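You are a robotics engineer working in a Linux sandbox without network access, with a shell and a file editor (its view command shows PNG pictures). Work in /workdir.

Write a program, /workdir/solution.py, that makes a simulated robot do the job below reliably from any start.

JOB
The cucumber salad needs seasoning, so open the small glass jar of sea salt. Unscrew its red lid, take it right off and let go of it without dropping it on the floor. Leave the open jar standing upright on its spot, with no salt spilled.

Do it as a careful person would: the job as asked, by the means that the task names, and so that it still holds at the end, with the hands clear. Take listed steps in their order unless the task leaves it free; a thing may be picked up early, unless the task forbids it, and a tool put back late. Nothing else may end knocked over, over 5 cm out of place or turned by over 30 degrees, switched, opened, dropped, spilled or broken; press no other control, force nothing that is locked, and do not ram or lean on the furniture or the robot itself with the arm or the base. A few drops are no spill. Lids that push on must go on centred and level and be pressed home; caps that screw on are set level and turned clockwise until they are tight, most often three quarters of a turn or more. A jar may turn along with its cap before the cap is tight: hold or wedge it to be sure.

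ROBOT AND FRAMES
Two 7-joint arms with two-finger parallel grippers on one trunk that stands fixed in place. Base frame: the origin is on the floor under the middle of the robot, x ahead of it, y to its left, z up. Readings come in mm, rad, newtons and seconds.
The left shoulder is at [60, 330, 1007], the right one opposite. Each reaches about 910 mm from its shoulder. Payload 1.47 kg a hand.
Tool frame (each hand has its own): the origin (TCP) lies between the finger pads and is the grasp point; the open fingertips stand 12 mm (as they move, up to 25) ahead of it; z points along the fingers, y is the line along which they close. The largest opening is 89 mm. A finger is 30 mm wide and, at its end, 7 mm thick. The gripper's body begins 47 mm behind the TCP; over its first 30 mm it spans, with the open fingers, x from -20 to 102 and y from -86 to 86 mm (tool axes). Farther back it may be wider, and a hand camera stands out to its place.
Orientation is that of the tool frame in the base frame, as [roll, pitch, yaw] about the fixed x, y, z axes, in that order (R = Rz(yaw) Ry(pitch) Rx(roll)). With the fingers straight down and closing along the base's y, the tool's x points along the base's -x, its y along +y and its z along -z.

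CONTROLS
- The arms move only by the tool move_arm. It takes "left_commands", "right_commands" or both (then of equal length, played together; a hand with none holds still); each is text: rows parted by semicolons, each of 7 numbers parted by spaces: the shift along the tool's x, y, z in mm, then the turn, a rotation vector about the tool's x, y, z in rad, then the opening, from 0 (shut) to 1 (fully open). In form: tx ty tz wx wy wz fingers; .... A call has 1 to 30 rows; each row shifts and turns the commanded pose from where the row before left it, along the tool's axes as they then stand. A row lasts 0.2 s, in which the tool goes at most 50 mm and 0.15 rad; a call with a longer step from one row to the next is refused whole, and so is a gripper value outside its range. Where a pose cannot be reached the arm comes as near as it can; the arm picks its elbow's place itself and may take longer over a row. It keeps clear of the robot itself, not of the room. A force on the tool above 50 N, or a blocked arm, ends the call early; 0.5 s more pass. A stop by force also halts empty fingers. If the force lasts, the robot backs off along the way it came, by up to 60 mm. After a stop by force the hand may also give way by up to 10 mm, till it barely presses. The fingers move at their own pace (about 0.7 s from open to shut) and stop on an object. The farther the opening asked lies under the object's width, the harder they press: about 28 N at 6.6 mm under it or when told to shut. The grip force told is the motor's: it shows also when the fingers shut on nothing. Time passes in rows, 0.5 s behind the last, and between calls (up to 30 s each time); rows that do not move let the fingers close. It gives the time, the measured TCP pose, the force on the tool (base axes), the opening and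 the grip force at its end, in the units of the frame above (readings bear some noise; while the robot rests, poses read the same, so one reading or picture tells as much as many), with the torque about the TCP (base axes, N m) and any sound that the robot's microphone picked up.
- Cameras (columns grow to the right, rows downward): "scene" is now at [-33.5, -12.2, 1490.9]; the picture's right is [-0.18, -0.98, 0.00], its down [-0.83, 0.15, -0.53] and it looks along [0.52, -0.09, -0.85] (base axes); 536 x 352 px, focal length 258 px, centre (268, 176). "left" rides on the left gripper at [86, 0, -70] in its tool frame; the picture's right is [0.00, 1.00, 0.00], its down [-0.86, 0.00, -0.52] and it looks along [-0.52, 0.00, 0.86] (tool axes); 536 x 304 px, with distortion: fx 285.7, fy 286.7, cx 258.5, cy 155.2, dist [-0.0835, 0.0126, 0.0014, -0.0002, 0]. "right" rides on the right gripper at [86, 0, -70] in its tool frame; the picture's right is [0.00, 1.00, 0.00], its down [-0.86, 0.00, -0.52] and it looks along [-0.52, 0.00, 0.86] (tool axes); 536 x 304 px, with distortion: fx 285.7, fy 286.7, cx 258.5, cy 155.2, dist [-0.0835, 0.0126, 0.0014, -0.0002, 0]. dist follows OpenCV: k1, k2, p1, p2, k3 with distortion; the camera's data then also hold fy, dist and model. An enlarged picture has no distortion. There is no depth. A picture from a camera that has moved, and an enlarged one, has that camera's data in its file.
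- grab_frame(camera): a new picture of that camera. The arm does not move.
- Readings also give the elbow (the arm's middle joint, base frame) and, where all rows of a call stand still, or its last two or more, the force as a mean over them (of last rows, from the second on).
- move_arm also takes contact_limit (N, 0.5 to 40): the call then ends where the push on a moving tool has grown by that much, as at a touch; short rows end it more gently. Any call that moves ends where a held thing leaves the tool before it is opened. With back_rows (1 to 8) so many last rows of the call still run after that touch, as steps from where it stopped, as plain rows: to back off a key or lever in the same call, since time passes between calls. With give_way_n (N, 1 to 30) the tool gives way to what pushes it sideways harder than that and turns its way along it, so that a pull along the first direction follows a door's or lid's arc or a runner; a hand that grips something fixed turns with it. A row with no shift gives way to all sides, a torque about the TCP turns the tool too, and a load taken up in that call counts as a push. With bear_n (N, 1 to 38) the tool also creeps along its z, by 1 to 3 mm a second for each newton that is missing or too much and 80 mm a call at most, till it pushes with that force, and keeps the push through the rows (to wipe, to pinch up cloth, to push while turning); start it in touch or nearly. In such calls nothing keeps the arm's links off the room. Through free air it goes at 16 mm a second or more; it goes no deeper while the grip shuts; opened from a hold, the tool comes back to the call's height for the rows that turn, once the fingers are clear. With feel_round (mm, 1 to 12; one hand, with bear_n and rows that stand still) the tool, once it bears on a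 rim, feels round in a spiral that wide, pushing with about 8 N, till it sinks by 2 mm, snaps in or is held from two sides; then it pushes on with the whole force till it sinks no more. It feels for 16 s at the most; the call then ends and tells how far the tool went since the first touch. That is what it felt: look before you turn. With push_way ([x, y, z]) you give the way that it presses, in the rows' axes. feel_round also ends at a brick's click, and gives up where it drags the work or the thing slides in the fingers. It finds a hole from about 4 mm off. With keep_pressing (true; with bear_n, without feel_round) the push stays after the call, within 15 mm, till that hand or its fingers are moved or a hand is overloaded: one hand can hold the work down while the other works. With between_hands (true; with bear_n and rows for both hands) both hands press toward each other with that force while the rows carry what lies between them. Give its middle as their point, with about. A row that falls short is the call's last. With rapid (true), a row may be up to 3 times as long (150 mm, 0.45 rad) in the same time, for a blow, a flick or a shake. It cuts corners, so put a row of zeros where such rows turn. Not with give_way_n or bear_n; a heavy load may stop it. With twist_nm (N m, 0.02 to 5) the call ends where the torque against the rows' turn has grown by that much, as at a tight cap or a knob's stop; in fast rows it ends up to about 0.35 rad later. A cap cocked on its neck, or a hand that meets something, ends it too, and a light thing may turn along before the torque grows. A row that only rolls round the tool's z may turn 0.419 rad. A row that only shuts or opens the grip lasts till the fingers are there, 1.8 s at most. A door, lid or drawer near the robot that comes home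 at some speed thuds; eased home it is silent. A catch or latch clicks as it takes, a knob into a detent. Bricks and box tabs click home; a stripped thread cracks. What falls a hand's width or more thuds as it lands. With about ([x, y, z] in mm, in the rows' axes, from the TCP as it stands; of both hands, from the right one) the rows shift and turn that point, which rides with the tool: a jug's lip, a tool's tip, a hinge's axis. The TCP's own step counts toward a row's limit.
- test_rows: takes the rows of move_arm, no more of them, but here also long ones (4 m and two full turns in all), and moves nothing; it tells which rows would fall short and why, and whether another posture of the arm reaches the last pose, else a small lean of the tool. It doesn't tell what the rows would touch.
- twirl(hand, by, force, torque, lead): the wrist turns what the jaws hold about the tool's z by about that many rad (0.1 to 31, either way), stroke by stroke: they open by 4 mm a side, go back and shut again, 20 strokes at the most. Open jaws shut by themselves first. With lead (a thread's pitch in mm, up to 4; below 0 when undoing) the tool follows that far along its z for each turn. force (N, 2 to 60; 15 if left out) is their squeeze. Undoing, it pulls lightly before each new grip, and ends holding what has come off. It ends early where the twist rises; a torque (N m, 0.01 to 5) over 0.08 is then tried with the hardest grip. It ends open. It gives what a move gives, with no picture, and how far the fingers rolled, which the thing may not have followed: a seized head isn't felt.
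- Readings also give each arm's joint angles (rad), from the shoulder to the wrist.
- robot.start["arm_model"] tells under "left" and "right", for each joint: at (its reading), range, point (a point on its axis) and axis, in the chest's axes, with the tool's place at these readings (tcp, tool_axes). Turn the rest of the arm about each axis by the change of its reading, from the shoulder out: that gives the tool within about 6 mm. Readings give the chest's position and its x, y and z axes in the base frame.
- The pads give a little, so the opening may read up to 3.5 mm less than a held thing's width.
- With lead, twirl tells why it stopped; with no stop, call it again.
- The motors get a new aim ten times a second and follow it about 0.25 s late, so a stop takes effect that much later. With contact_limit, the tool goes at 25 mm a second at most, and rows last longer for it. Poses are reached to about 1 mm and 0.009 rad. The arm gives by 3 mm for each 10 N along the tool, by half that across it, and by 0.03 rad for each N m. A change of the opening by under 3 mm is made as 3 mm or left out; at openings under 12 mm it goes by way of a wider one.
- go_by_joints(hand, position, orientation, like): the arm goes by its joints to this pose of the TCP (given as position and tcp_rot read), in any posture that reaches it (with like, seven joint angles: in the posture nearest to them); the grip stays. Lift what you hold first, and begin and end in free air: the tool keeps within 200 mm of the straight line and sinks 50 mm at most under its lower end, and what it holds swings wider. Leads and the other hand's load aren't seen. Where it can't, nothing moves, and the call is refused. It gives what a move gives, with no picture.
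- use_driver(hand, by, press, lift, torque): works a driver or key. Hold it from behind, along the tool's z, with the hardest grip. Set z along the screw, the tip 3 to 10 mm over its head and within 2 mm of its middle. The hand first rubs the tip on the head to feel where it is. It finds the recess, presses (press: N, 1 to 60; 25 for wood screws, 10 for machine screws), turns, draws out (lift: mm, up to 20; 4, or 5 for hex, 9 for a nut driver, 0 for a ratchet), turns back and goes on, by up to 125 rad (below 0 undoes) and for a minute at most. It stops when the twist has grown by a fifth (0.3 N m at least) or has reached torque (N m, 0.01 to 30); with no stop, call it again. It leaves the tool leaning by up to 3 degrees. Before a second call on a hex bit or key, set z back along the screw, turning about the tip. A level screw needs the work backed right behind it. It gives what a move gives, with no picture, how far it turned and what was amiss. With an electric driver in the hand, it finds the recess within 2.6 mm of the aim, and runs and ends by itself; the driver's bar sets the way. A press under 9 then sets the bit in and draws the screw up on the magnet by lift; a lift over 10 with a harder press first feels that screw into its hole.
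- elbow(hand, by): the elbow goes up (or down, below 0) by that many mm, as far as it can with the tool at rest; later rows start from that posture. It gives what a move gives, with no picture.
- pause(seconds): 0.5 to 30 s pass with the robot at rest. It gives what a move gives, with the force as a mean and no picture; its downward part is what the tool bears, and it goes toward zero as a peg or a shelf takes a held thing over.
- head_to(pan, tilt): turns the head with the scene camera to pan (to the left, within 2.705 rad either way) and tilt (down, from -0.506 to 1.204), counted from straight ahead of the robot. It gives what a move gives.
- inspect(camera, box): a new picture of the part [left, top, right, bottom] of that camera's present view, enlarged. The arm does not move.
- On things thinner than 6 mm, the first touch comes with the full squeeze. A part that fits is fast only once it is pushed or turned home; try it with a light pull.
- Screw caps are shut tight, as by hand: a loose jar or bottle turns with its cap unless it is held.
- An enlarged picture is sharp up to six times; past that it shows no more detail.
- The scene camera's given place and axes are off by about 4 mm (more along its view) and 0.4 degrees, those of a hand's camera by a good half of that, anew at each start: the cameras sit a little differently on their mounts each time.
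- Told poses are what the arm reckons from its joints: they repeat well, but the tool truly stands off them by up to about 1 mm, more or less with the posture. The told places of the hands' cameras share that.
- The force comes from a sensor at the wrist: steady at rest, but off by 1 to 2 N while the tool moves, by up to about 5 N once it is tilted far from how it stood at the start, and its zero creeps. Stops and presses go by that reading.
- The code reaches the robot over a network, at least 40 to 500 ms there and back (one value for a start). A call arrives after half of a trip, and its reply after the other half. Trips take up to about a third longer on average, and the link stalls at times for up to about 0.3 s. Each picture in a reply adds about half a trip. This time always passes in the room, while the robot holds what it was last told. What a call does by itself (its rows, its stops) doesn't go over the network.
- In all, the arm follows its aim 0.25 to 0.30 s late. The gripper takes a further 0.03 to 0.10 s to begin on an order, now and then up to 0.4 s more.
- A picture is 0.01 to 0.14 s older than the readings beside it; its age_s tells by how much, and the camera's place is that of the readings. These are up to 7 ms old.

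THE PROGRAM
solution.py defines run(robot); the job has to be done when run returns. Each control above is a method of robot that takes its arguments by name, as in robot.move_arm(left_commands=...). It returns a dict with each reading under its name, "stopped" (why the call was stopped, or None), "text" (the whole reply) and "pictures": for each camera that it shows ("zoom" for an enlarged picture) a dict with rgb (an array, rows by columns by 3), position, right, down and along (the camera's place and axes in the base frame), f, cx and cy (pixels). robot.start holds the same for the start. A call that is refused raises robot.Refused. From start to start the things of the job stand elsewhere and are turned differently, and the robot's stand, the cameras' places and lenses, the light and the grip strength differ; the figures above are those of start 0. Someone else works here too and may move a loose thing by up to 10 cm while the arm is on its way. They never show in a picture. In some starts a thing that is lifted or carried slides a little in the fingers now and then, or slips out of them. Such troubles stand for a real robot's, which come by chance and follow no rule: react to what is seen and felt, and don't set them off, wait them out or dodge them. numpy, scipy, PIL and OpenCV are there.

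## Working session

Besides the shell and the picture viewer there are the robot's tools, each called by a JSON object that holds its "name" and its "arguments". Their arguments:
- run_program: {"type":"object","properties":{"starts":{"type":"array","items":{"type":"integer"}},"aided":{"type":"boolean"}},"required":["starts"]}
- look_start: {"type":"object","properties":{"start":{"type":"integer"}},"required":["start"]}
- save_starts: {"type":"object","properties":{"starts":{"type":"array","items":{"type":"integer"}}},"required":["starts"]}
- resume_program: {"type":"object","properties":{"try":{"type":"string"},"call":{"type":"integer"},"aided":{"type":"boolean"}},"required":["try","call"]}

Start 0 reads:
clock: 0.0
left_position: [390.0, 32.5, 1195.1]
left_tcp_rot: [3.141, 0.0, -3.142]
left_contact_force: [0.0, 0.0, 0.0]
left_ft_torque: [0.0, 0.0, 0.0]
left_grip_width: 88.8
left_grip_force: 0.1
left_joint angles: [0.651, -0.019, 0.08, 1.4, 0.002, 1.761, -2.41]
left_elbow: [94.2, 298.0, 1301.1]
right_position: [302.1, -248.4, 1252.3]
right_tcp_rot: [-3.14, 0.0, -3.141]
right_contact_force: [0.0, 0.0, 0.0]
right_ft_torque: [0.0, 0.0, 0.0]
right_grip_width: 88.8
right_grip_force: 0.1
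right_joint angles: [1.171, -0.616, -0.405, 1.651, -0.262, 2.056, -2.429]
right_elbow: [28.0, -458.0, 1274.0]
chest position: [0.0, -0.1, 1006.9]
chest axes: [[1.0, -0.0002, 0.0], [0.0002, 1.0, 0.0], [0.0, 0.0, 1.0]]
head pan, tilt: [-0.176, 1.012]
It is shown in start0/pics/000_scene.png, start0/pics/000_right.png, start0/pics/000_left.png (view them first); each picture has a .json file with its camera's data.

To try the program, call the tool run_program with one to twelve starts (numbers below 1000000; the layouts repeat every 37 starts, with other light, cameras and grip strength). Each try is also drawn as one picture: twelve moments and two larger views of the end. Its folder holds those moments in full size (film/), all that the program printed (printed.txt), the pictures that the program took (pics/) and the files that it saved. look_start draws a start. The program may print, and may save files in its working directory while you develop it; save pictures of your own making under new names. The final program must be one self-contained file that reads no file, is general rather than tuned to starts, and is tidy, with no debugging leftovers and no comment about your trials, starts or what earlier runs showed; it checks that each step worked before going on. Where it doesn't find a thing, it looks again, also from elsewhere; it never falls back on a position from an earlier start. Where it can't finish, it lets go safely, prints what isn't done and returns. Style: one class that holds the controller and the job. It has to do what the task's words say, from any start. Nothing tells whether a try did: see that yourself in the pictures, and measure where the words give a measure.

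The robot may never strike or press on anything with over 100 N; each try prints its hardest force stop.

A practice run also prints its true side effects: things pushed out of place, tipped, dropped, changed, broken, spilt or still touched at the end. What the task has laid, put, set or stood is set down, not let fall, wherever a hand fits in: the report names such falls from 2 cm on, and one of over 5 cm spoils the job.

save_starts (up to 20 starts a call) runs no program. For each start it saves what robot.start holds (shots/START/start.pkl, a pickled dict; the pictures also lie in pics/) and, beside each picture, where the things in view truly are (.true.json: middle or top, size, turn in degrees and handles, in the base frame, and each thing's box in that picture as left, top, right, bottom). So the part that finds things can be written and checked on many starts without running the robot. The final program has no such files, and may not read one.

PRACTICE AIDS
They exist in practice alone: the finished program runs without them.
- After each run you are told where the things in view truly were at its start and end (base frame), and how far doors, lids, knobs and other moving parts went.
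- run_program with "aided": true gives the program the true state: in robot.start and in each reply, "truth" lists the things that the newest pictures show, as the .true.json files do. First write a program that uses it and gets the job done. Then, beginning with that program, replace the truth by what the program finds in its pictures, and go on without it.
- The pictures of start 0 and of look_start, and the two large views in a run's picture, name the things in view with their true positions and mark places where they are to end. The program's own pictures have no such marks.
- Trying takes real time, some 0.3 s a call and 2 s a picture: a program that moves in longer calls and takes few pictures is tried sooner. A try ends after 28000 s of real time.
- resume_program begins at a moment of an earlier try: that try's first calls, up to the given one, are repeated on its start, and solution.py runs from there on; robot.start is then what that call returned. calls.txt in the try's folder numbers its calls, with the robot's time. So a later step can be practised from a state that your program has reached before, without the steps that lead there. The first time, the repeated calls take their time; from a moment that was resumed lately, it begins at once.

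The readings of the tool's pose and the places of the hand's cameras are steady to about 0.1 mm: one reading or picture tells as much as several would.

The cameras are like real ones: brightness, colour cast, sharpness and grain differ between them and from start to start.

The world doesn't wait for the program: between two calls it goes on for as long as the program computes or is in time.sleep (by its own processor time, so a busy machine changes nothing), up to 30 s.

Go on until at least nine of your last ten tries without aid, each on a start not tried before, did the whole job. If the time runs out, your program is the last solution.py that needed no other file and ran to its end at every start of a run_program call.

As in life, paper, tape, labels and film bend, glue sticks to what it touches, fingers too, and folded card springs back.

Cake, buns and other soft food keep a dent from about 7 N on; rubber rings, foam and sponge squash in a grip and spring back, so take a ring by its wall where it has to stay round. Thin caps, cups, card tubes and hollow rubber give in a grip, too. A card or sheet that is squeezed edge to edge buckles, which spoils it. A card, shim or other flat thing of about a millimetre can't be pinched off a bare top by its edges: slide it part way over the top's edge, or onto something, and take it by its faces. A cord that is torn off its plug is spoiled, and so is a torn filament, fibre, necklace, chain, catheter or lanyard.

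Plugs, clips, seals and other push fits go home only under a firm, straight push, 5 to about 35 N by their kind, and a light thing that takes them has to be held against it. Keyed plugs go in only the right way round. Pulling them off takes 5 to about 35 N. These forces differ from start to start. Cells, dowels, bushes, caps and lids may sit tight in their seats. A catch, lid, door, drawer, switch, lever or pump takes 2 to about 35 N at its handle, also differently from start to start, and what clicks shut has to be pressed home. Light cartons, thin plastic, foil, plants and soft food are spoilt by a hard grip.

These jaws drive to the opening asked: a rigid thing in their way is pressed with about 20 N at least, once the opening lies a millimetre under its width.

```bash
cd /workdir; ls -laR . | head -50; cat start0/pics/*.json; nproc; python3 -c "import cv2, scipy, numpy; print(cv2.__version__, scipy.__version__, numpy.__version__)"
```

```text
.:
total 16
drwxr-xr-x  4 agent agent 4096 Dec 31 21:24 .
drwxr-xr-x 22 root  root  4096 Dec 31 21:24 ..
drwxr-xr-x  2 agent agent 4096 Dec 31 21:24 pics
drwxr-xr-x  3 agent agent 4096 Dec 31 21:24 start0

./pics:
total 8
drwxr-xr-x 2 agent agent 4096 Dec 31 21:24 .
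drwxr-xr-x 4 agent agent 4096 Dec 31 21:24 ..

./start0:
total 12
drwxr-xr-x 3 agent agent 4096 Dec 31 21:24 .
drwxr-xr-x 4 agent agent 4096 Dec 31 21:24 ..
drwxr-xr-x 2 agent agent 4096 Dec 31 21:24 pics

./start0/pics:
total 696
drwxr-xr-x 2 agent agent   4096 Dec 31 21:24 .
drwxr-xr-x 3 agent agent   4096 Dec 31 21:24 ..
-rw-r--r-- 1 agent agent    268 Jan  1  1970 000_left.json
-rw-r--r-- 1 agent agent 236391 Jan  1  1970 000_left.png
-rw-r--r-- 1 agent agent    274 Jan  1  1970 000_right.json
-rw-r--r-- 1 agent agent 215476 Jan  1  1970 000_right.png
-rw-r--r-- 1 agent agent    197 Jan  1  1970 000_scene.json
-rw-r--r-- 1 agent agent 236011 Jan  1  1970 000_scene.png
{"position": [304.1, 32.7, 1266.3], "right": [-0.0009, 1.0, 0.0], "down": [0.8567, 0.0007, 0.5159], "along": [0.5159, 0.0005, -0.8567], "f": 285.7, "cx": 258.5, "cy": 155.2, "fy": 286.7, "dist": [-0.0835, 0.0126, 0.0014, -0.0002, 0], "model": "radial", "age_s": 0.098}{"position": [216.1, -248.5, 1323.2], "right": [-0.0013, 1.0, -0.0018], "down": [0.8564, 0.002, 0.5163], "along": [0.5163, -0.0009, -0.8564], "f": 285.7, "cx": 258.5, "cy": 155.2, "fy": 286.7, "dist": [-0.0835, 0.0126, 0.0014, -0.0002, 0], "model": "radial", "age_s": 0.108}{"position": [-33.5, -12.2, 1490.9], "right": [-0.1761, -0.9844, 0.0], "down": [-0.8345, 0.1493, -0.5304], "along": [0.5221, -0.0934, -0.8477], "f": 257.7, "cx": 268.0, "cy": 176.0, "age_s": 0.099}2
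4.12.0 1.16.1 2.3.5
```

View /workdir/start0/pics/000_scene.png

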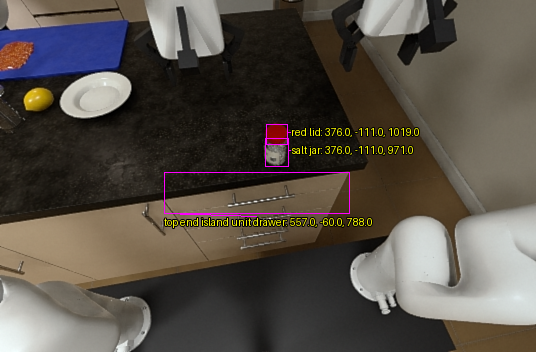

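View /workdir/start0/pics/000_right.png

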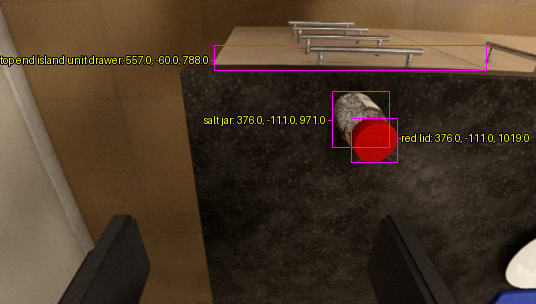

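View /workdir/start0/pics/000_left.png

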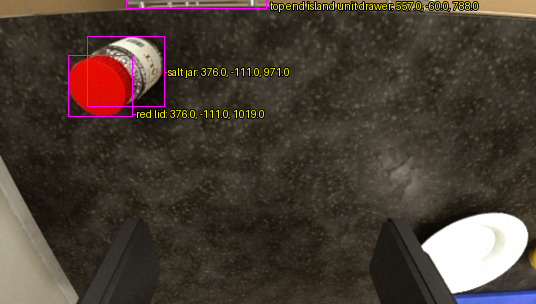

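{"name": "save_starts", "arguments": {"starts": [0,1,2,3,4,5,6,7,8,9,10,11,12,13,14,15,16,17,18,19]}}

```text
shots/0: start.pkl, pics/000_scene.true.json, pics/000_right.true.json, pics/000_left.true.json
shots/1: start.pkl, pics/000_scene.true.json, pics/000_right.true.json, pics/000_left.true.json
shots/2: start.pkl, pics/000_scene.true.json, pics/000_right.true.json, pics/000_left.true.json
shots/3: start.pkl, pics/000_scene.true.json, pics/000_right.true.json, pics/000_left.true.json
shots/4: start.pkl, pics/000_scene.true.json, pics/000_right.true.json, pics/000_left.true.json
shots/5: start.pkl, pics/000_scene.true.json, pics/000_right.true.json, pics/000_left.true.json
shots/6: start.pkl, pics/000_scene.true.json, pics/000_right.true.json, pics/000_left.true.json
shots/7: start.pkl, pics/000_scene.true.json, pics/000_right.true.json, pics/000_left.true.json
shots/8: start.pkl, pics/000_scene.true.json, pics/000_right.true.json, pics/000_left.true.json
shots/9: start.pkl, pics/000_scene.true.json, pics/000_right.true.json, pics/000_left.true.json
shots/10: start.pkl, pics/000_scene.true.json, pics/000_right.true.json, pics/000_left.true.json
shots/11: start.pkl, pics/000_scene.true.json, pics/000_right.true.json, pics/000_left.true.json
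shots/12: start.pkl, pics/000_scene.true.json, pics/000_right.true.json, pics/000_left.true.json
shots/13: start.pkl, pics/000_scene.true.json, pics/000_right.true.json, pics/000_left.true.json
shots/14: start.pkl, pics/000_scene.true.json, pics/000_right.true.json, pics/000_left.true.json
shots/15: start.pkl, pics/000_scene.true.json, pics/000_right.true.json, pics/000_left.true.json
shots/16: start.pkl, pics/000_scene.true.json, pics/000_right.true.json, pics/000_left.true.json
shots/17: start.pkl, pics/000_scene.true.json, pics/000_right.true.json, pics/000_left.true.json
shots/18: start.pkl, pics/000_scene.true.json, pics/000_right.true.json, pics/000_left.true.json
shots/19: start.pkl, pics/000_scene.true.json, pics/000_right.true.json, pics/000_left.true.json
```

```bash
cd /workdir; cat shots/0/pics/000_scene.true.json; echo; python3 -c "
import pickle,pprint
d=pickle.load(open('shots/0/start.pkl','rb'))
for k,v in d.items():
    if k=='pictures':
        for c,p in v.items(): print(c,{a:(b if a!='rgb' else b.shape) for a,b in p.items()})
    else: print(k,repr(v))
"
python3 - <<'E'
import json,pickle
for s in range(20):
    d=pickle.load(open(f'/workdir/shots/{s}/start.pkl','rb'))
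    print(s, d['left_position'], d['right_position'], d.get('chest position'), d.get('head pan, tilt'))
    for c in ['scene','left','right']:
        t=json.load(open(f'/workdir/shots/{s}/pics/000_{c}.true.json'))
        print('   ',c,json.dumps(t)[:600])
E
```

```text
{"time_s": 0.0, "things": [{"name": "salt jar", "centre": [376.0, -111.0, 971.0], "size": [58.0, 58.0, 103.0], "yaw": 155.0, "tilt": 0, "foot_top_z": [920.0, 1023.0], "box": [265, 138, 288, 166]}, {"name": "red lid", "centre": [376.0, -111.0, 1019.0], "size": [51.0, 51.0, 15.0], "yaw": 155.0, "tilt": 0, "foot_top_z": [1011.0, 1026.0], "box": [266, 124, 287, 144]}, {"name": "top end island unit drawer", "centre": [557.0, -60.0, 788.0], "handles": [[312.0, -60.0, 806.0]], "moves": "slides", "axis": [-1.0, 0.0, 0.0], "now": 0.0, "shut_open": [0.0, 475.0], "box": [164, 172, 349, 213]}]}
stopped None
text 'clock: 0.0\nleft_position: [390.0, 32.5, 1195.1]\nleft_tcp_rot: [3.141, 0.0, -3.142]\nleft_contact_force: [0.0, 0.0, 0.0]\nleft_ft_torque: [0.0, 0.0, 0.0]\nleft_grip_width: 88.8\nleft_grip_force: 0.1\nleft_joint angles: [0.651, -0.019, 0.08, 1.4, 0.002, 1.761, -2.41]\nleft_elbow: [94.2, 298.0, 1301.1]\nright_position: [302.1, -248.4, 1252.3]\nright_tcp_rot: [-3.14, 0.0, -3.141]\nright_contact_force: [0.0, 0.0, 0.0]\nright_ft_torque: [0.0, 0.0, 0.0]\nright_grip_width: 88.8\nright_grip_force: 0.1\nright_joint angles: [1.171, -0.616, -0.405, 1.651, -0.262, 2.056, -2.429]\nright_elbow: [28.0, -458.0, 1274.0]\nchest position: [0.0, -0.1, 1006.9]\nchest axes: [[1.0, -0.0002, 0.0], [0.0002, 1.0, 0.0], [0.0, 0.0, 1.0]]\nhead pan, tilt: [-0.176, 1.012]'
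clock 0.0
left_position [390.0, 32.5, 1195.1]
left_tcp_rot [3.141, 0.0, -3.142]
left_contact_force [0.0, 0.0, 0.0]
left_ft_torque [0.0, 0.0, 0.0]
left_grip_width 88.8
left_grip_force 0.1
left_joint angles [0.651, -0.019, 0.08, 1.4, 0.002, 1.761, -2.41]
left_elbow [94.2, 298.0, 1301.1]
right_position [302.1, -248.4, 1252.3]
right_tcp_rot [-3.14, 0.0, -3.141]
right_contact_force [0.0, 0.0, 0.0]
right_ft_torque [0.0, 0.0, 0.0]
right_grip_width 88.8
right_grip_force 0.1
right_joint angles [1.171, -0.616, -0.405, 1.651, -0.262, 2.056, -2.429]
right_elbow [28.0, -458.0, 1274.0]
chest position [0.0, -0.1, 1006.9]
chest axes [[1.0, -0.0002, 0.0], [0.0002, 1.0, 0.0], [0.0, 0.0, 1.0]]
head pan, tilt [-0.176, 1.012]
scene {'position': array([ -33.5,  -12.2, 1490.9]), 'right': array([-0.1761, -0.9844,  0.    ]), 'down': array([-0.8345,  0.1493, -0.5304]), 'along': array([ 0.5221, -0.0934, -0.8477]), 'f': 257.7, 'cx': 268.0, 'cy': 176.0, 'age_s': 0.099, 'rgb': (352, 536, 3)}
right {'position': array([ 216.1, -248.5, 1323.2]), 'right': array([-0.0013,  1.    , -0.0018]), 'down': array([0.8564, 0.002 , 0.5163]), 'along': array([ 0.5163, -0.0009, -0.8564]), 'f': 285.7, 'cx': 258.5, 'cy': 155.2, 'fy': 286.7, 'dist': array([-0.0835,  0.0126,  0.0014, -0.0002,  0.    ]), 'model': 'radial', 'age_s': 0.108, 'rgb': (304, 536, 3)}
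left {'position': array([ 304.1,   32.7, 1266.3]), 'right': array([-9.e-04,  1.e+00,  0.e+00]), 'down': array([8.567e-01, 7.000e-04, 5.159e-01]), 'along': array([ 5.159e-01,  5.000e-04, -8.567e-01]), 'f': 285.7, 'cx': 258.5, 'cy': 155.2, 'fy': 286.7, 'dist': array([-0.0835,  0.0126,  0.0014, -0.0002,  0.    ]), 'model': 'radial', 'age_s': 0.098, 'rgb': (304, 536, 3)}
arm_model {'left': {'at': [0.65171, -0.02007, 0.07976, 1.39993, 0.00209, 1.76191, -2.4103], 'range': [[-3.05433, 3.05433], [-2.02458, 2.05949], [-3.05433, 3.05433], [-0.05236, 3.15905], [-3.05433, 3.05433], [-1.65806, 3.10669], [-3.05433, 3.05433]], 'point': [[60.0, 330.0, 0.0], [60.0, 330.0, 0.0], [55.3, 333.6, 292.9], [94.4, 298.5, 294.0], [333.6, 83.5, 435.0], [333.6, 83.5, 435.0], [390.1, 32.7, 338.0]], 'axis': [[0.0, 0.0, -1.0], [0.6066, 0.795, 0.0], [0.0159, -0.0121, -0.9998], [0.668, 0.7442, 0.0016], [-0.7305, 0.6561, -0.1896], [0.6683, 0.7439, -0.0004], [0.0005, 0.0001, 1.0]], 'slides': [False, False, False, False, False, False, False], 'tcp': [390.0, 32.7, 188.2], 'tool_axes': [[-1.0, 0.0006, 0.0005], [0.0006, 1.0, -0.0001], [-0.0005, -0.0001, -1.0]]}, 'right': {'at': [1.17112, -0.6168, -0.40422, 1.65126, -0.26145, 2.0553, -2.42985], 'range': [[-3.05433, 3.05433], [-2.02458, 2.05949], [-3.05433, 3.05433], [-0.05236, 3.15905], [-3.05433, 3.05433], [-1.65806, 3.10669], [-3.05433, 3.05433]], 'point': [[60.0, -330.0, 0.0], [60.0, -330.0, 0.0], [-5.9, -486.1, 239.0], [28.4, -457.9, 266.9], [244.6, -297.4, 492.4], [244.6, -297.4, 492.4], [302.1, -247.9, 395.2]], 'axis': [[0.0, 0.0, 1.0], [-0.9212, 0.3891, 0.0], [-0.2251, -0.5328, 0.8158], [-0.7221, 0.6533, 0.2275], [0.6701, 0.579, 0.4645], [-0.6532, 0.7572, -0.0015], [-0.0001, -0.0021, -1.0]], 'slides': [False, False, False, False, False, False, False], 'tcp':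 [302.1, -248.3, 245.4], 'tool_axes': [[-1.0, 0.0, 0.0001], [0.0, 1.0, -0.0021], [-0.0001, -0.0021, -1.0]]}}
0 [390.0, 32.5, 1195.1] [302.1, -248.4, 1252.3] [0.0, -0.1, 1006.9] [-0.176, 1.012]
    scene {"time_s": 0.0, "things": [{"name": "salt jar", "centre": [376.0, -111.0, 971.0], "size": [58.0, 58.0, 103.0], "yaw": 155.0, "tilt": 0, "foot_top_z": [920.0, 1023.0], "box": [265, 138, 288, 166]}, {"name": "red lid", "centre": [376.0, -111.0, 1019.0], "size": [51.0, 51.0, 15.0], "yaw": 155.0, "tilt": 0, "foot_top_z": [1011.0, 1026.0], "box": [266, 124, 287, 144]}, {"name": "top end island unit drawer", "centre": [557.0, -60.0, 788.0], "handles": [[312.0, -60.0, 806.0]], "moves": "slides", "axis": [-1.0, 0.0, 0.0], "now": 0.0, "shut_open": [0.0, 475.0], "box": [164, 172, 349, 213]}]}
    left {"time_s": 0.0, "things": [{"name": "salt jar", "centre": [376.0, -111.0, 971.0], "size": [58.0, 58.0, 103.0], "yaw": 155.0, "tilt": 0, "foot_top_z": [920.0, 1023.0], "box": [87, 36, 164, 106]}, {"name": "red lid", "centre": [376.0, -111.0, 1019.0], "size": [51.0, 51.0, 15.0], "yaw": 155.0, "tilt": 0, "foot_top_z": [1011.0, 1026.0], "box": [68, 55, 132, 116]}, {"name": "top end island unit drawer", "centre": [557.0, -60.0, 788.0], "handles": [[312.0, -60.0, 806.0]], "moves": "slides", "axis": [-1.0, 0.0, 0.0], "now": 0.0, "shut_open": [0.0, 475.0], "box": [126, -8, 266, 8]}]}
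    right {"time_s": 0.0, "things": [{"name": "salt jar", "centre": [376.0, -111.0, 971.0], "size": [58.0, 58.0, 103.0], "yaw": 155.0, "tilt": 0, "foot_top_z": [920.0, 1023.0], "box": [332, 91, 389, 147]}, {"name": "red lid", "centre": [376.0, -111.0, 1019.0], "size": [51.0, 51.0, 15.0], "yaw": 155.0, "tilt": 0, "foot_top_z": [1011.0, 1026.0], "box": [351, 118, 397, 162]}, {"name": "top end island unit drawer", "centre": [557.0, -60.0, 788.0], "handles": [[312.0, -60.0, 806.0]], "moves": "slides", "axis": [-1.0, 0.0, 0.0], "now": 0.0, "shut_open": [0.0, 475.0], "box": [214, 45, 486, 70]}]}
1 [318.9, -32.7, 1214.6] [376.3, -491.7, 1169.1] [-0.2, 0.1, 1006.9] [-0.127, 0.555]
    scene {"time_s": 0.0, "things": [{"name": "salt jar", "centre": [583.0, -281.0, 971.0], "size": [58.0, 58.0, 103.0], "yaw": 53.0, "tilt": 0, "foot_top_z": [920.0, 1023.0], "box": [320, 213, 342, 241]}, {"name": "red lid", "centre": [583.0, -281.0, 1019.0], "size": [51.0, 51.0, 15.0], "yaw": 53.0, "tilt": 0, "foot_top_z": [1011.0, 1026.0], "box": [324, 204, 342, 218]}]}
    left {"time_s": 0.0, "things": [{"name": "salt jar", "centre": [583.0, -281.0, 971.0], "size": [58.0, 58.0, 103.0], "yaw": 53.0, "tilt": 0, "foot_top_z": [920.0, 1023.0], "box": [77, 207, 119, 254]}, {"name": "red lid", "centre": [583.0, -281.0, 1019.0], "size": [51.0, 51.0, 15.0], "yaw": 53.0, "tilt": 0, "foot_top_z": [1011.0, 1026.0], "box": [70, 250, 90, 274]}]}
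    right {"time_s": 0.0, "things": [{"name": "salt jar", "centre": [583.0, -281.0, 971.0], "size": [58.0, 58.0, 103.0], "yaw": 53.0, "tilt": 0, "foot_top_z": [920.0, 1023.0], "box": [383, 198, 448, 253]}, {"name": "red lid", "centre": [583.0, -281.0, 1019.0], "size": [51.0, 51.0, 15.0], "yaw": 53.0, "tilt": 0, "foot_top_z": [1011.0, 1026.0], "box": [431, 248, 455, 276]}]}
2 [385.2, 73.1, 1207.5] [335.2, -202.7, 1215.3] [-0.1, 0.1, 1007.2] [-0.051, 0.724]
    scene {"time_s": 0.0, "things": [{"name": "salt jar", "centre": [649.0, -105.0, 971.0], "size": [58.0, 58.0, 103.0], "yaw": 131.0, "tilt": 0, "foot_top_z": [920.0, 1023.0], "box": [277, 160, 292, 179]}, {"name": "red lid", "centre": [649.0, -105.0, 1019.0], "size": [51.0, 51.0, 15.0], "yaw": 131.0, "tilt": 0, "foot_top_z": [1011.0, 1026.0], "box": [279, 152, 292, 162]}]}
    left {"time_s": 0.0, "things": [{"name": "salt jar", "centre": [649.0, -105.0, 971.0], "size": [58.0, 58.0, 103.0], "yaw": 131.0, "tilt": 0, "foot_top_z": [920.0, 1023.0], "box": [147, 210, 174, 268]}, {"name": "red lid", "centre": [649.0, -105.0, 1019.0], "size": [51.0, 51.0, 15.0], "yaw": 131.0, "tilt": 0, "foot_top_z": [1011.0, 1026.0], "box": [149, 264, 156, 282]}]}
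    right {"time_s": 0.0, "things": [{"name": "salt jar", "centre": [649.0, -105.0, 971.0], "size": [58.0, 58.0, 103.0], "yaw": 131.0, "tilt": 0, "foot_top_z": [920.0, 1023.0], "box": [296, 227, 336, 282]}, {"name": "red lid", "centre": [649.0, -105.0, 1019.0], "size": [51.0, 51.0, 15.0], "yaw": 131.0, "tilt": 0, "foot_top_z": [1011.0, 1026.0], "box": [304, 271, 339, 299]}]}
3 [359.0, 158.2, 1203.1] [344.6, -184.6, 1251.8] [-0.0, 0.1, 1007.0] [0.094, 0.593]
    scene {"time_s": 0.0, "things": [{"name": "salt jar", "centre": [791.0, -12.0, 971.0], "size": [58.0, 58.0, 103.0], "yaw": 177.0, "tilt": 0, "foot_top_z": [920.0, 1023.0], "box": [287, 171, 303, 195]}]}
    left {"time_s": 0.0, "things": [{"name": "salt jar", "centre": [791.0, -12.0, 971.0], "size": [58.0, 58.0, 103.0], "yaw": 177.0, "tilt": 0, "foot_top_z": [920.0, 1023.0], "box": [148, 277, 189, 328]}]}
    right {"time_s": 0.0, "things": [{"name": "salt jar", "centre": [791.0, -12.0, 971.0], "size": [58.0, 58.0, 103.0], "yaw": 177.0, "tilt": 0, "foot_top_z": [920.0, 1023.0], "box": [323, 261, 359, 309]}]}
4 [311.7, 72.7, 1262.7] [341.0, -193.5, 1258.1] [0.1, -0.1, 1007.0] [0.206, 0.744]
    scene {"time_s": 0.0, "things": [{"name": "salt jar", "centre": [821.0, -65.0, 971.0], "size": [58.0, 58.0, 103.0], "yaw": 77.0, "tilt": 0, "foot_top_z": [920.0, 1023.0], "box": [319, 136, 335, 155]}]}
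    left {"time_s": 0.0, "things": [{"name": "salt jar", "centre": [821.0, -65.0, 971.0], "size": [58.0, 58.0, 103.0], "yaw": 77.0, "tilt": 0, "foot_top_z": [920.0, 1023.0], "box": [179, 277, 212, 323]}]}
    right {"time_s": 0.0, "things": [{"name": "salt jar", "centre": [821.0, -65.0, 971.0], "size": [58.0, 58.0, 103.0], "yaw": 77.0, "tilt": 0, "foot_top_z": [920.0, 1023.0], "box": [303, 268, 336, 314]}]}
5 [369.4, 129.0, 1232.9] [344.3, -186.1, 1210.7] [-0.0, -0.0, 1007.0] [0.164, 0.881]
    scene {"time_s": 0.0, "things": [{"name": "salt jar", "centre": [472.0, -12.0, 971.0], "size": [58.0, 58.0, 103.0], "yaw": -162.0, "tilt": 0, "foot_top_z": [920.0, 1023.0], "box": [290, 153, 310, 178]}, {"name": "red lid", "centre": [472.0, -12.0, 1019.0], "size": [51.0, 51.0, 15.0], "yaw": -162.0, "tilt": 0, "foot_top_z": [1011.0, 1026.0], "box": [294, 143, 311, 158]}]}
    left {"time_s": 0.0, "things": [{"name": "salt jar", "centre": [472.0, -12.0, 971.0], "size": [58.0, 58.0, 103.0], "yaw": -162.0, "tilt": 0, "foot_top_z": [920.0, 1023.0], "box": [128, 112, 185, 170]}, {"name": "red lid", "centre": [472.0, -12.0, 1019.0], "size": [51.0, 51.0, 15.0], "yaw": -162.0, "tilt": 0, "foot_top_z": [1011.0, 1026.0], "box": [120, 144, 166, 187]}]}
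    right {"time_s": 0.0, "things": [{"name": "salt jar", "centre": [472.0, -12.0, 971.0], "size": [58.0, 58.0, 103.0], "yaw": -162.0, "tilt": 0, "foot_top_z": [920.0, 1023.0], "box": [357, 135, 416, 196]}, {"name": "red lid", "centre": [472.0, -12.0, 1019.0], "size": [51.0, 51.0, 15.0], "yaw": -162.0, "tilt": 0, "foot_top_z": [1011.0, 1026.0], "box": [380, 173, 427, 214]}]}
6 [304.8, 410.1, 1195.2] [385.3, 68.9, 1133.5] [0.0, 0.1, 1006.9] [0.901, 0.744]
    scene {"time_s": 0.0, "things": [{"name": "salt jar", "centre": [537.0, 425.0, 971.0], "size": [58.0, 58.0, 103.0], "yaw": -111.0, "tilt": 0, "foot_top_z": [920.0, 1023.0], "box": [331, 153, 353, 179]}, {"name": "red lid", "centre": [537.0, 425.0, 1019.0], "size": [51.0, 51.0, 15.0], "yaw": -111.0, "tilt": 0, "foot_top_z": [1011.0, 1026.0], "box": [337, 144, 355, 158]}]}
    left {"time_s": 0.0, "things": [{"name": "salt jar", "centre": [537.0, 425.0, 971.0], "size": [58.0, 58.0, 103.0], "yaw": -111.0, "tilt": 0, "foot_top_z": [920.0, 1023.0], "box": [249, 202, 291, 258]}, {"name": "red lid", "centre": [537.0, 425.0, 1019.0], "size": [51.0, 51.0, 15.0], "yaw": -111.0, "tilt": 0, "foot_top_z": [1011.0, 1026.0], "box": [251, 247, 291, 281]}]}
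    right {"time_s": 0.0, "things": [{"name": "salt jar", "centre": [537.0, 425.0, 971.0], "size": [58.0, 58.0, 103.0], "yaw": -111.0, "tilt": 0, "foot_top_z": [920.0, 1023.0], "box": [500, 180, 544, 252]}, {"name": "red lid", "centre": [537.0, 425.0, 1019.0], "size": [51.0, 51.0, 15.0], "yaw": -111.0, "tilt": 0, "foot_top_z": [1011.0, 1026.0]}]}
7 [320.4, 1.6, 1193.9] [313.8, -235.1, 1260.0] [0.1, -0.0, 1006.9] [-0.393, 0.723]
    scene {"time_s": 0.0, "things": [{"name": "salt jar", "centre": [598.0, -201.0, 971.0], "size": [58.0, 58.0, 103.0], "yaw": 171.0, "tilt": 0, "foot_top_z": [920.0, 1023.0], "box": [232, 161, 252, 187]}, {"name": "red lid", "centre": [598.0, -201.0, 1019.0], "size": [51.0, 51.0, 15.0], "yaw": 171.0, "tilt": 0, "foot_top_z": [1011.0, 1026.0], "box": [232, 150, 250, 164]}]}
    left {"time_s": 0.0, "things": [{"name": "salt jar", "centre": [598.0, -201.0, 971.0], "size": [58.0, 58.0, 103.0], "yaw": 171.0, "tilt": 0, "foot_top_z": [920.0, 1023.0], "box": [133, 220, 155, 281]}, {"name": "red lid", "centre": [598.0, -201.0, 1019.0], "size": [51.0, 51.0, 15.0], "yaw": 171.0, "tilt": 0, "foot_top_z": [1011.0, 1026.0]}]}
    right {"time_s": 0.0, "things": [{"name": "salt jar", "centre": [598.0, -201.0, 971.0], "size": [58.0, 58.0, 103.0], "yaw": 171.0, "tilt": 0, "foot_top_z": [920.0, 1023.0], "box": [259, 200, 294, 246]}, {"name": "red lid", "centre": [598.0, -201.0, 1019.0], "size": [51.0, 51.0, 15.0], "yaw": 171.0, "tilt": 0, "foot_top_z": [1011.0, 1026.0], "box": [262, 237, 294, 265]}]}
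8 [373.3, 119.4, 1181.1] [309.0, -240.3, 1159.2] [0.0, -0.1, 1007.0] [-0.496, 0.611]
    scene {"time_s": 0.0, "things": [{"name": "salt jar", "centre": [479.0, -87.0, 971.0], "size": [58.0, 58.0, 103.0], "yaw": 30.0, "tilt": 0, "foot_top_z": [920.0, 1023.0], "box": [197, 225, 218, 250]}, {"name": "red lid", "centre": [479.0, -87.0, 1019.0], "size": [51.0, 51.0, 15.0], "yaw": 30.0, "tilt": 0, "foot_top_z": [1011.0, 1026.0], "box": [197, 217, 213, 232]}]}
    left {"time_s": 0.0, "things": [{"name": "salt jar", "centre": [479.0, -87.0, 971.0], "size": [58.0, 58.0, 103.0], "yaw": 30.0, "tilt": 0, "foot_top_z": [920.0, 1023.0], "box": [54, 131, 128, 200]}, {"name": "red lid", "centre": [479.0, -87.0, 1019.0], "size": [51.0, 51.0, 15.0], "yaw": 30.0, "tilt": 0, "foot_top_z": [1011.0, 1026.0], "box": [41, 171, 95, 217]}]}
    right {"time_s": 0.0, "things": [{"name": "salt jar", "centre": [479.0, -87.0, 971.0], "size": [58.0, 58.0, 103.0], "yaw": 30.0, "tilt": 0, "foot_top_z": [920.0, 1023.0], "box": [347, 182, 409, 244]}, {"name": "red lid", "centre": [479.0, -87.0, 1019.0], "size": [51.0, 51.0, 15.0], "yaw": 30.0, "tilt": 0, "foot_top_z": [1011.0, 1026.0]}]}
9 [263.4, 182.0, 1207.8] [320.2, -9.2, 1197.0] [-0.1, 0.1, 1006.9] [0.319, 0.785]
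    scene {"time_s": 0.0, "things": [{"name": "salt jar", "centre": [646.0, 182.0, 971.0], "size": [58.0, 58.0, 103.0], "yaw": 162.0, "tilt": 0, "foot_top_z": [920.0, 1023.0], "box": [276, 143, 290, 162]}, {"name": "red lid", "centre": [646.0, 182.0, 1019.0], "size": [51.0, 51.0, 15.0], "yaw": 162.0, "tilt": 0, "foot_top_z": [1011.0, 1026.0], "box": [277, 135, 289, 145]}]}
    left {"time_s": 0.0, "things": [{"name": "salt jar", "centre": [646.0, 182.0, 971.0], "size": [58.0, 58.0, 103.0], "yaw": 162.0, "tilt": 0, "foot_top_z": [920.0, 1023.0], "box": [241, 258, 275, 310]}, {"name": "red lid", "centre": [646.0, 182.0, 1019.0], "size": [51.0, 51.0, 15.0], "yaw": 162.0, "tilt": 0, "foot_top_z": [1011.0, 1026.0], "box": [242, 304, 274, 329]}]}
    right {"time_s": 0.0, "things": [{"name": "salt jar", "centre": [646.0, 182.0, 971.0], "size": [58.0, 58.0, 103.0], "yaw": 162.0, "tilt": 0, "foot_top_z": [920.0, 1023.0], "box": [346, 241, 372, 299]}, {"name": "red lid", "centre": [646.0, 182.0, 1019.0], "size": [51.0, 51.0, 15.0], "yaw": 162.0, "tilt": 0, "foot_top_z": [1011.0, 1026.0], "box": [362, 290, 380, 315]}]}
10 [391.5, 15.8, 1190.7] [285.3, -268.4, 1218.2] [-0.1, -0.0, 1007.1] [-0.119, 0.672]
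    scene {"time_s": 0.0, "things": [{"name": "salt jar", "centre": [450.0, -169.0, 971.0], "size": [58.0, 58.0, 103.0], "yaw": 46.0, "tilt": 0, "foot_top_z": [920.0, 1023.0], "box": [293, 212, 317, 242]}, {"name": "red lid", "centre": [450.0, -169.0, 1019.0], "size": [51.0, 51.0, 15.0], "yaw": 46.0, "tilt": 0, "foot_top_z": [1011.0, 1026.0], "box": [297, 201, 317, 219]}]}
    left {"time_s": 0.0, "things": [{"name": "salt jar", "centre": [450.0, -169.0, 971.0], "size": [58.0, 58.0, 103.0], "yaw": 46.0, "tilt": 0, "foot_top_z": [920.0, 1023.0], "box": [64, 92, 138, 161]}, {"name": "red lid", "centre": [450.0, -169.0, 1019.0], "size": [51.0, 51.0, 15.0], "yaw": 46.0, "tilt": 0, "foot_top_z": [1011.0, 1026.0], "box": [48, 125, 105, 176]}]}
    right {"time_s": 0.0, "things": [{"name": "salt jar", "centre": [450.0, -169.0, 971.0], "size": [58.0, 58.0, 103.0], "yaw": 46.0, "tilt": 0, "foot_top_z": [920.0, 1023.0], "box": [305, 154, 354, 209]}, {"name": "red lid", "centre": [450.0, -169.0, 1019.0], "size": [51.0, 51.0, 15.0], "yaw": 46.0, "tilt": 0, "foot_top_z": [1011.0, 1026.0], "box": [316, 193, 358, 230]}]}
11 [340.8, 193.2, 1243.7] [378.1, -101.4, 1208.6] [-0.1, 0.0, 1007.0] [0.412, 0.925]
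    scene {"time_s": 0.0, "things": [{"name": "salt jar", "centre": [484.0, 46.0, 971.0], "size": [58.0, 58.0, 103.0], "yaw": 77.0, "tilt": 0, "foot_top_z": [920.0, 1023.0], "box": [313, 146, 334, 170]}, {"name": "red lid", "centre": [484.0, 46.0, 1019.0], "size": [51.0, 51.0, 15.0], "yaw": 77.0, "tilt": 0, "foot_top_z": [1011.0, 1026.0], "box": [318, 137, 336, 152]}]}
    left {"time_s": 0.0, "things": [{"name": "salt jar", "centre": [484.0, 46.0, 971.0], "size": [58.0, 58.0, 103.0], "yaw": 77.0, "tilt": 0, "foot_top_z": [920.0, 1023.0], "box": [131, 136, 183, 190]}, {"name": "red lid", "centre": [484.0, 46.0, 1019.0], "size": [51.0, 51.0, 15.0], "yaw": 77.0, "tilt": 0, "foot_top_z": [1011.0, 1026.0], "box": [125, 170, 167, 207]}]}
    right {"time_s": 0.0, "things": [{"name": "salt jar", "centre": [484.0, 46.0, 971.0], "size": [58.0, 58.0, 103.0], "yaw": 77.0, "tilt": 0, "foot_top_z": [920.0, 1023.0], "box": [342, 121, 403, 182]}, {"name": "red lid", "centre": [484.0, 46.0, 1019.0], "size": [51.0, 51.0, 15.0], "yaw": 77.0, "tilt": 0, "foot_top_z": [1011.0, 1026.0], "box": [364, 157, 412, 200]}]}
12 [353.0, 170.2, 1236.5] [382.0, -87.8, 1213.3] [-0.0, -0.1, 1006.9] [0.215, 0.628]
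    scene {"time_s": 0.0, "things": [{"name": "salt jar", "centre": [780.0, 93.0, 971.0], "size": [58.0, 58.0, 103.0], "yaw": 66.0, "tilt": 0, "foot_top_z": [920.0, 1023.0], "box": [283, 166, 296, 184]}]}
    left {"time_s": 0.0, "things": [{"name": "salt jar", "centre": [780.0, 93.0, 971.0], "size": [58.0, 58.0, 103.0], "yaw": 66.0, "tilt": 0, "foot_top_z": [920.0, 1023.0], "box": [202, 261, 235, 311]}]}
    right {"time_s": 0.0, "things": [{"name": "salt jar", "centre": [780.0, 93.0, 971.0], "size": [58.0, 58.0, 103.0], "yaw": 66.0, "tilt": 0, "foot_top_z": [920.0, 1023.0], "box": [332, 262, 375, 316]}]}
13 [315.5, -56.4, 1158.3] [293.3, -358.0, 1261.0] [0.0, 0.1, 1007.0] [-0.365, 0.848]
    scene {"time_s": 0.0, "things": [{"name": "salt jar", "centre": [493.0, -266.0, 971.0], "size": [58.0, 58.0, 103.0], "yaw": -124.0, "tilt": 0, "foot_top_z": [920.0, 1023.0], "box": [270, 144, 288, 168]}, {"name": "red lid", "centre": [493.0, -266.0, 1019.0], "size": [51.0, 51.0, 15.0], "yaw": -124.0, "tilt": 0, "foot_top_z": [1011.0, 1026.0], "box": [271, 134, 287, 148]}]}
    left {"time_s": 0.0, "things": [{"name": "salt jar", "centre": [493.0, -266.0, 971.0], "size": [58.0, 58.0, 103.0], "yaw": -124.0, "tilt": 0, "foot_top_z": [920.0, 1023.0], "box": [58, 187, 132, 246]}, {"name": "red lid", "centre": [493.0, -266.0, 1019.0], "size": [51.0, 51.0, 15.0], "yaw": -124.0, "tilt": 0, "foot_top_z": [1011.0, 1026.0], "box": [49, 238, 93, 278]}]}
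    right {"time_s": 0.0, "things": [{"name": "salt jar", "centre": [493.0, -266.0, 971.0], "size": [58.0, 58.0, 103.0], "yaw": -124.0, "tilt": 0, "foot_top_z": [920.0, 1023.0], "box": [295, 164, 337, 212]}, {"name": "red lid", "centre": [493.0, -266.0, 1019.0], "size": [51.0, 51.0, 15.0], "yaw": -124.0, "tilt": 0, "foot_top_z": [1011.0, 1026.0], "box": [303, 199, 339, 231]}]}
14 [337.9, 197.8, 1159.2] [383.3, -80.5, 1170.3] [0.1, -0.0, 1007.0] [0.323, 0.717]
    scene {"time_s": 0.0, "things": [{"name": "salt jar", "centre": [640.0, 119.0, 971.0], "size": [58.0, 58.0, 103.0], "yaw": -25.0, "tilt": 0, "foot_top_z": [920.0, 1023.0], "box": [293, 163, 311, 186]}, {"name": "red lid", "centre": [640.0, 119.0, 1019.0], "size": [51.0, 51.0, 15.0], "yaw": -25.0, "tilt": 0, "foot_top_z": [1011.0, 1026.0], "box": [296, 154, 311, 166]}, {"name": "top end island unit drawer", "centre": [607.0, -160.0, 788.0], "handles": [[362.0, -160.0, 806.0]], "moves": "slides", "axis": [-1.0, 0.0, 0.0], "now": 0.0, "shut_open": [0.0, 475.0], "box": [280, 248, 479, 320]}]}
    left {"time_s": 0.0, "things": [{"name": "salt jar", "centre": [640.0, 119.0, 971.0], "size": [58.0, 58.0, 103.0], "yaw": -25.0, "tilt": 0, "foot_top_z": [920.0, 1023.0], "box": [182, 250, 227, 314]}, {"name": "red lid", "centre": [640.0, 119.0, 1019.0], "size": [51.0, 51.0, 15.0], "yaw": -25.0, "tilt": 0, "foot_top_z": [1011.0, 1026.0], "box": [179, 304, 219, 329]}, {"name": "top end island unit drawer", "centre": [607.0, -160.0, 788.0], "handles": [[362.0, -160.0, 806.0]], "moves": "slides", "axis": [-1.0, 0.0, 0.0], "now": 0.0, "shut_open": [0.0, 475.0], "box": [-27, 67, 213, 99]}]}
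    right {"time_s": 0.0, "things": [{"name": "salt jar", "centre": [640.0, 119.0, 971.0], "size": [58.0, 58.0, 103.0], "yaw": -25.0, "tilt": 0, "foot_top_z": [920.0, 1023.0]}, {"name": "red lid", "centre": [640.0, 119.0, 1019.0], "size": [51.0, 51.0, 15.0], "yaw": -25.0, "tilt": 0, "foot_top_z": [1011.0, 1026.0]}, {"name": "top end island unit drawer", "centre": [607.0, -160.0, 788.0], "handles": [[362.0, -160.0, 806.0]], "moves": "slides", "axis": [-1.0, 0.0, 0.0], "now": 0.0, "shut_open": [0.0, 475.0], "box": [133, 34, 338, 58]}]}
15 [319.7, -11.8, 1216.1] [376.1, -440.7, 1233.3] [-0.1, 0.0, 1007.1] [-0.499, 0.935]
    scene {"time_s": 0.0, "things": [{"name": "salt jar", "centre": [429.0, -203.0, 971.0], "size": [58.0, 58.0, 103.0], "yaw": 97.0, "tilt": 0, "foot_top_z": [920.0, 1023.0], "box": [239, 144, 257, 167]}, {"name": "red lid", "centre": [429.0, -203.0, 1019.0], "size": [51.0, 51.0, 15.0], "yaw": 97.0, "tilt": 0, "foot_top_z": [1011.0, 1026.0], "box": [239, 134, 255, 149]}]}
    left {"time_s": 0.0, "things": [{"name": "salt jar", "centre": [429.0, -203.0, 971.0], "size": [58.0, 58.0, 103.0], "yaw": 97.0, "tilt": 0, "foot_top_z": [920.0, 1023.0], "box": [84, 123, 147, 185]}, {"name": "red lid", "centre": [429.0, -203.0, 1019.0], "size": [51.0, 51.0, 15.0], "yaw": 97.0, "tilt": 0, "foot_top_z": [1011.0, 1026.0], "box": [73, 158, 120, 200]}]}
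    right {"time_s": 0.0, "things": [{"name": "salt jar", "centre": [429.0, -203.0, 971.0], "size": [58.0, 58.0, 103.0], "yaw": 97.0, "tilt": 0, "foot_top_z": [920.0, 1023.0], "box": [405, 81, 475, 142]}, {"name": "red lid", "centre": [429.0, -203.0, 1019.0], "size": [51.0, 51.0, 15.0], "yaw": 97.0, "tilt": 0, "foot_top_z": [1011.0, 1026.0], "box": [441, 108, 491, 153]}]}
16 [429.5, 442.9, 1207.5] [391.9, 12.4, 1134.0] [0.0, -0.0, 1007.1] [0.583, 0.607]
    scene {"time_s": 0.0, "things": [{"name": "salt jar", "centre": [607.0, 215.0, 971.0], "size": [58.0, 58.0, 103.0], "yaw": -128.0, "tilt": 0, "foot_top_z": [920.0, 1023.0], "box": [328, 199, 350, 226]}, {"name": "red lid", "centre": [607.0, 215.0, 1019.0], "size": [51.0, 51.0, 15.0], "yaw": -128.0, "tilt": 0, "foot_top_z": [1011.0, 1026.0], "box": [333, 189, 351, 204]}, {"name": "tall glass", "centre": [730.0, 585.0, 995.0], "size": [64.0, 62.0, 150.0], "yaw": -90.0, "tilt": 0, "foot_top_z": [920.0, 1070.0], "box": [255, 131, 271, 171]}]}
    left {"time_s": 0.0, "things": [{"name": "salt jar", "centre": [607.0, 215.0, 971.0], "size": [58.0, 58.0, 103.0], "yaw": -128.0, "tilt": 0, "foot_top_z": [920.0, 1023.0], "box": [67, 169, 131, 232]}, {"name": "red lid", "centre": [607.0, 215.0, 1019.0], "size": [51.0, 51.0, 15.0], "yaw": -128.0, "tilt": 0, "foot_top_z": [1011.0, 1026.0], "box": [59, 210, 104, 246]}, {"name": "tall glass", "centre": [730.0, 585.0, 995.0], "size": [64.0, 62.0, 150.0], "yaw": -90.0, "tilt": 0, "foot_top_z": [920.0, 1070.0], "box": [319, 226, 381, 328]}]}
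    right {"time_s": 0.0, "things": [{"name": "salt jar", "centre": [607.0, 215.0, 971.0], "size": [58.0, 58.0, 103.0], "yaw": -128.0, "tilt": 0, "foot_top_z": [920.0, 1023.0], "box": [402, 220, 451, 283]}, {"name": "red lid", "centre": [607.0, 215.0, 1019.0], "size": [51.0, 51.0, 15.0], "yaw": -128.0, "tilt": 0, "foot_top_z": [1011.0, 1026.0], "box": [439, 277, 458, 303]}, {"name": "tall glass", "centre": [730.0, 585.0, 995.0], "size": [64.0, 62.0, 150.0], "yaw": -90.0, "tilt": 0, "foot_top_z": [920.0, 1070.0]}]}
17 [330.7, 210.0, 1188.3] [369.3, -129.5, 1216.3] [0.0, -0.1, 1007.1] [0.401, 0.602]
    scene {"time_s": 0.0, "things": [{"name": "salt jar", "centre": [570.0, 38.0, 971.0], "size": [58.0, 58.0, 103.0], "yaw": 149.0, "tilt": 0, "foot_top_z": [920.0, 1023.0], "box": [325, 211, 346, 236]}, {"name": "red lid", "centre": [570.0, 38.0, 1019.0], "size": [51.0, 51.0, 15.0], "yaw": 149.0, "tilt": 0, "foot_top_z": [1011.0, 1026.0], "box": [330, 202, 347, 216]}]}
    left {"time_s": 0.0, "things": [{"name": "salt jar", "centre": [570.0, 38.0, 971.0], "size": [58.0, 58.0, 103.0], "yaw": 149.0, "tilt": 0, "foot_top_z": [920.0, 1023.0], "box": [138, 208, 170, 266]}, {"name": "red lid", "centre": [570.0, 38.0, 1019.0], "size": [51.0, 51.0, 15.0], "yaw": 149.0, "tilt": 0, "foot_top_z": [1011.0, 1026.0]}]}
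    right {"time_s": 0.0, "things": [{"name": "salt jar", "centre": [570.0, 38.0, 971.0], "size": [58.0, 58.0, 103.0], "yaw": 149.0, "tilt": 0, "foot_top_z": [920.0, 1023.0], "box": [343, 176, 391, 234]}, {"name": "red lid", "centre": [570.0, 38.0, 1019.0], "size": [51.0, 51.0, 15.0], "yaw": 149.0, "tilt": 0, "foot_top_z": [1011.0, 1026.0], "box": [361, 220, 372, 244]}]}
18 [359.2, 156.1, 1260.5] [379.2, -97.5, 1216.3] [0.0, -0.0, 1006.9] [0.272, 0.798]
    scene {"time_s": 0.0, "things": [{"name": "salt jar", "centre": [632.0, 64.0, 971.0], "size": [58.0, 58.0, 103.0], "yaw": -3.0, "tilt": 0, "foot_top_z": [920.0, 1023.0], "box": [297, 141, 317, 167]}, {"name": "red lid", "centre": [632.0, 64.0, 1019.0], "size": [51.0, 51.0, 15.0], "yaw": -3.0, "tilt": 0, "foot_top_z": [1011.0, 1026.0], "box": [301, 133, 317, 146]}]}
    left {"time_s": 0.0, "things": [{"name": "salt jar", "centre": [632.0, 64.0, 971.0], "size": [58.0, 58.0, 103.0], "yaw": -3.0, "tilt": 0, "foot_top_z": [920.0, 1023.0], "box": [187, 195, 225, 243]}, {"name": "red lid", "centre": [632.0, 64.0, 1019.0], "size": [51.0, 51.0, 15.0], "yaw": -3.0, "tilt": 0, "foot_top_z": [1011.0, 1026.0], "box": [185, 233, 218, 261]}]}
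    right {"time_s": 0.0, "things": [{"name": "salt jar", "centre": [632.0, 64.0, 971.0], "size": [58.0, 58.0, 103.0], "yaw": -3.0, "tilt": 0, "foot_top_z": [920.0, 1023.0], "box": [335, 203, 374, 261]}, {"name": "red lid", "centre": [632.0, 64.0, 1019.0], "size": [51.0, 51.0, 15.0], "yaw": -3.0, "tilt": 0, "foot_top_z": [1011.0, 1026.0], "box": [351, 247, 368, 277]}]}
19 [326.2, 216.3, 1237.2] [313.2, -68.1, 1260.4] [-0.1, 0.1, 1006.9] [0.232, 0.522]
    scene {"time_s": 0.0, "things": [{"name": "salt jar", "centre": [666.0, 130.0, 971.0], "size": [58.0, 58.0, 103.0], "yaw": 141.0, "tilt": 0, "foot_top_z": [920.0, 1023.0], "box": [273, 207, 289, 228]}, {"name": "red lid", "centre": [666.0, 130.0, 1019.0], "size": [51.0, 51.0, 15.0], "yaw": 141.0, "tilt": 0, "foot_top_z": [1011.0, 1026.0], "box": [274, 198, 288, 209]}]}
    left {"time_s": 0.0, "things": [{"name": "salt jar", "centre": [666.0, 130.0, 971.0], "size": [58.0, 58.0, 103.0], "yaw": 141.0, "tilt": 0, "foot_top_z": [920.0, 1023.0], "box": [193, 229, 230, 280]}, {"name": "red lid", "centre": [666.0, 130.0, 1019.0], "size": [51.0, 51.0, 15.0], "yaw": 141.0, "tilt": 0, "foot_top_z": [1011.0, 1026.0], "box": [192, 270, 224, 296]}]}
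    right {"time_s": 0.0, "things": [{"name": "salt jar", "centre": [666.0, 130.0, 971.0], "size": [58.0, 58.0, 103.0], "yaw": 141.0, "tilt": 0, "foot_top_z": [920.0, 1023.0], "box": [340, 224, 366, 273]}, {"name": "red lid", "centre": [666.0, 130.0, 1019.0], "size": [51.0, 51.0, 15.0], "yaw": 141.0, "tilt": 0, "foot_top_z": [1011.0, 1026.0], "box": [353, 263, 373, 288]}]}
```

{"name": "save_starts", "arguments": {"starts": [20,21,22,23,24,25,26,27,28,29,30,31,32,33,34,35,36]}}

```text
shots/20: start.pkl, pics/000_scene.true.json, pics/000_right.true.json, pics/000_left.true.json
shots/21: start.pkl, pics/000_scene.true.json, pics/000_right.true.json, pics/000_left.true.json
shots/22: start.pkl, pics/000_scene.true.json, pics/000_right.true.json, pics/000_left.true.json
shots/23: start.pkl, pics/000_scene.true.json, pics/000_right.true.json, pics/000_left.true.json
shots/24: start.pkl, pics/000_scene.true.json, pics/000_right.true.json, pics/000_left.true.json
shots/25: start.pkl, pics/000_scene.true.json, pics/000_right.true.json, pics/000_left.true.json
shots/26: start.pkl, pics/000_scene.true.json, pics/000_right.true.json, pics/000_left.true.json
shots/27: start.pkl, pics/000_scene.true.json, pics/000_right.true.json, pics/000_left.true.json
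shots/28: start.pkl, pics/000_scene.true.json, pics/000_right.true.json, pics/000_left.true.json
shots/29: start.pkl, pics/000_scene.true.json, pics/000_right.true.json, pics/000_left.true.json
shots/30: start.pkl, pics/000_scene.true.json, pics/000_right.true.json, pics/000_left.true.json
shots/31: start.pkl, pics/000_scene.true.json, pics/000_right.true.json, pics/000_left.true.json
shots/32: start.pkl, pics/000_scene.true.json, pics/000_right.true.json, pics/000_left.true.json
shots/33: start.pkl, pics/000_scene.true.json, pics/000_right.true.json, pics/000_left.true.json
shots/34: start.pkl, pics/000_scene.true.json, pics/000_right.true.json, pics/000_left.true.json
shots/35: start.pkl, pics/000_scene.true.json, pics/000_right.true.json, pics/000_left.true.json
shots/36: start.pkl, pics/000_scene.true.json, pics/000_right.true.json, pics/000_left.true.json
```

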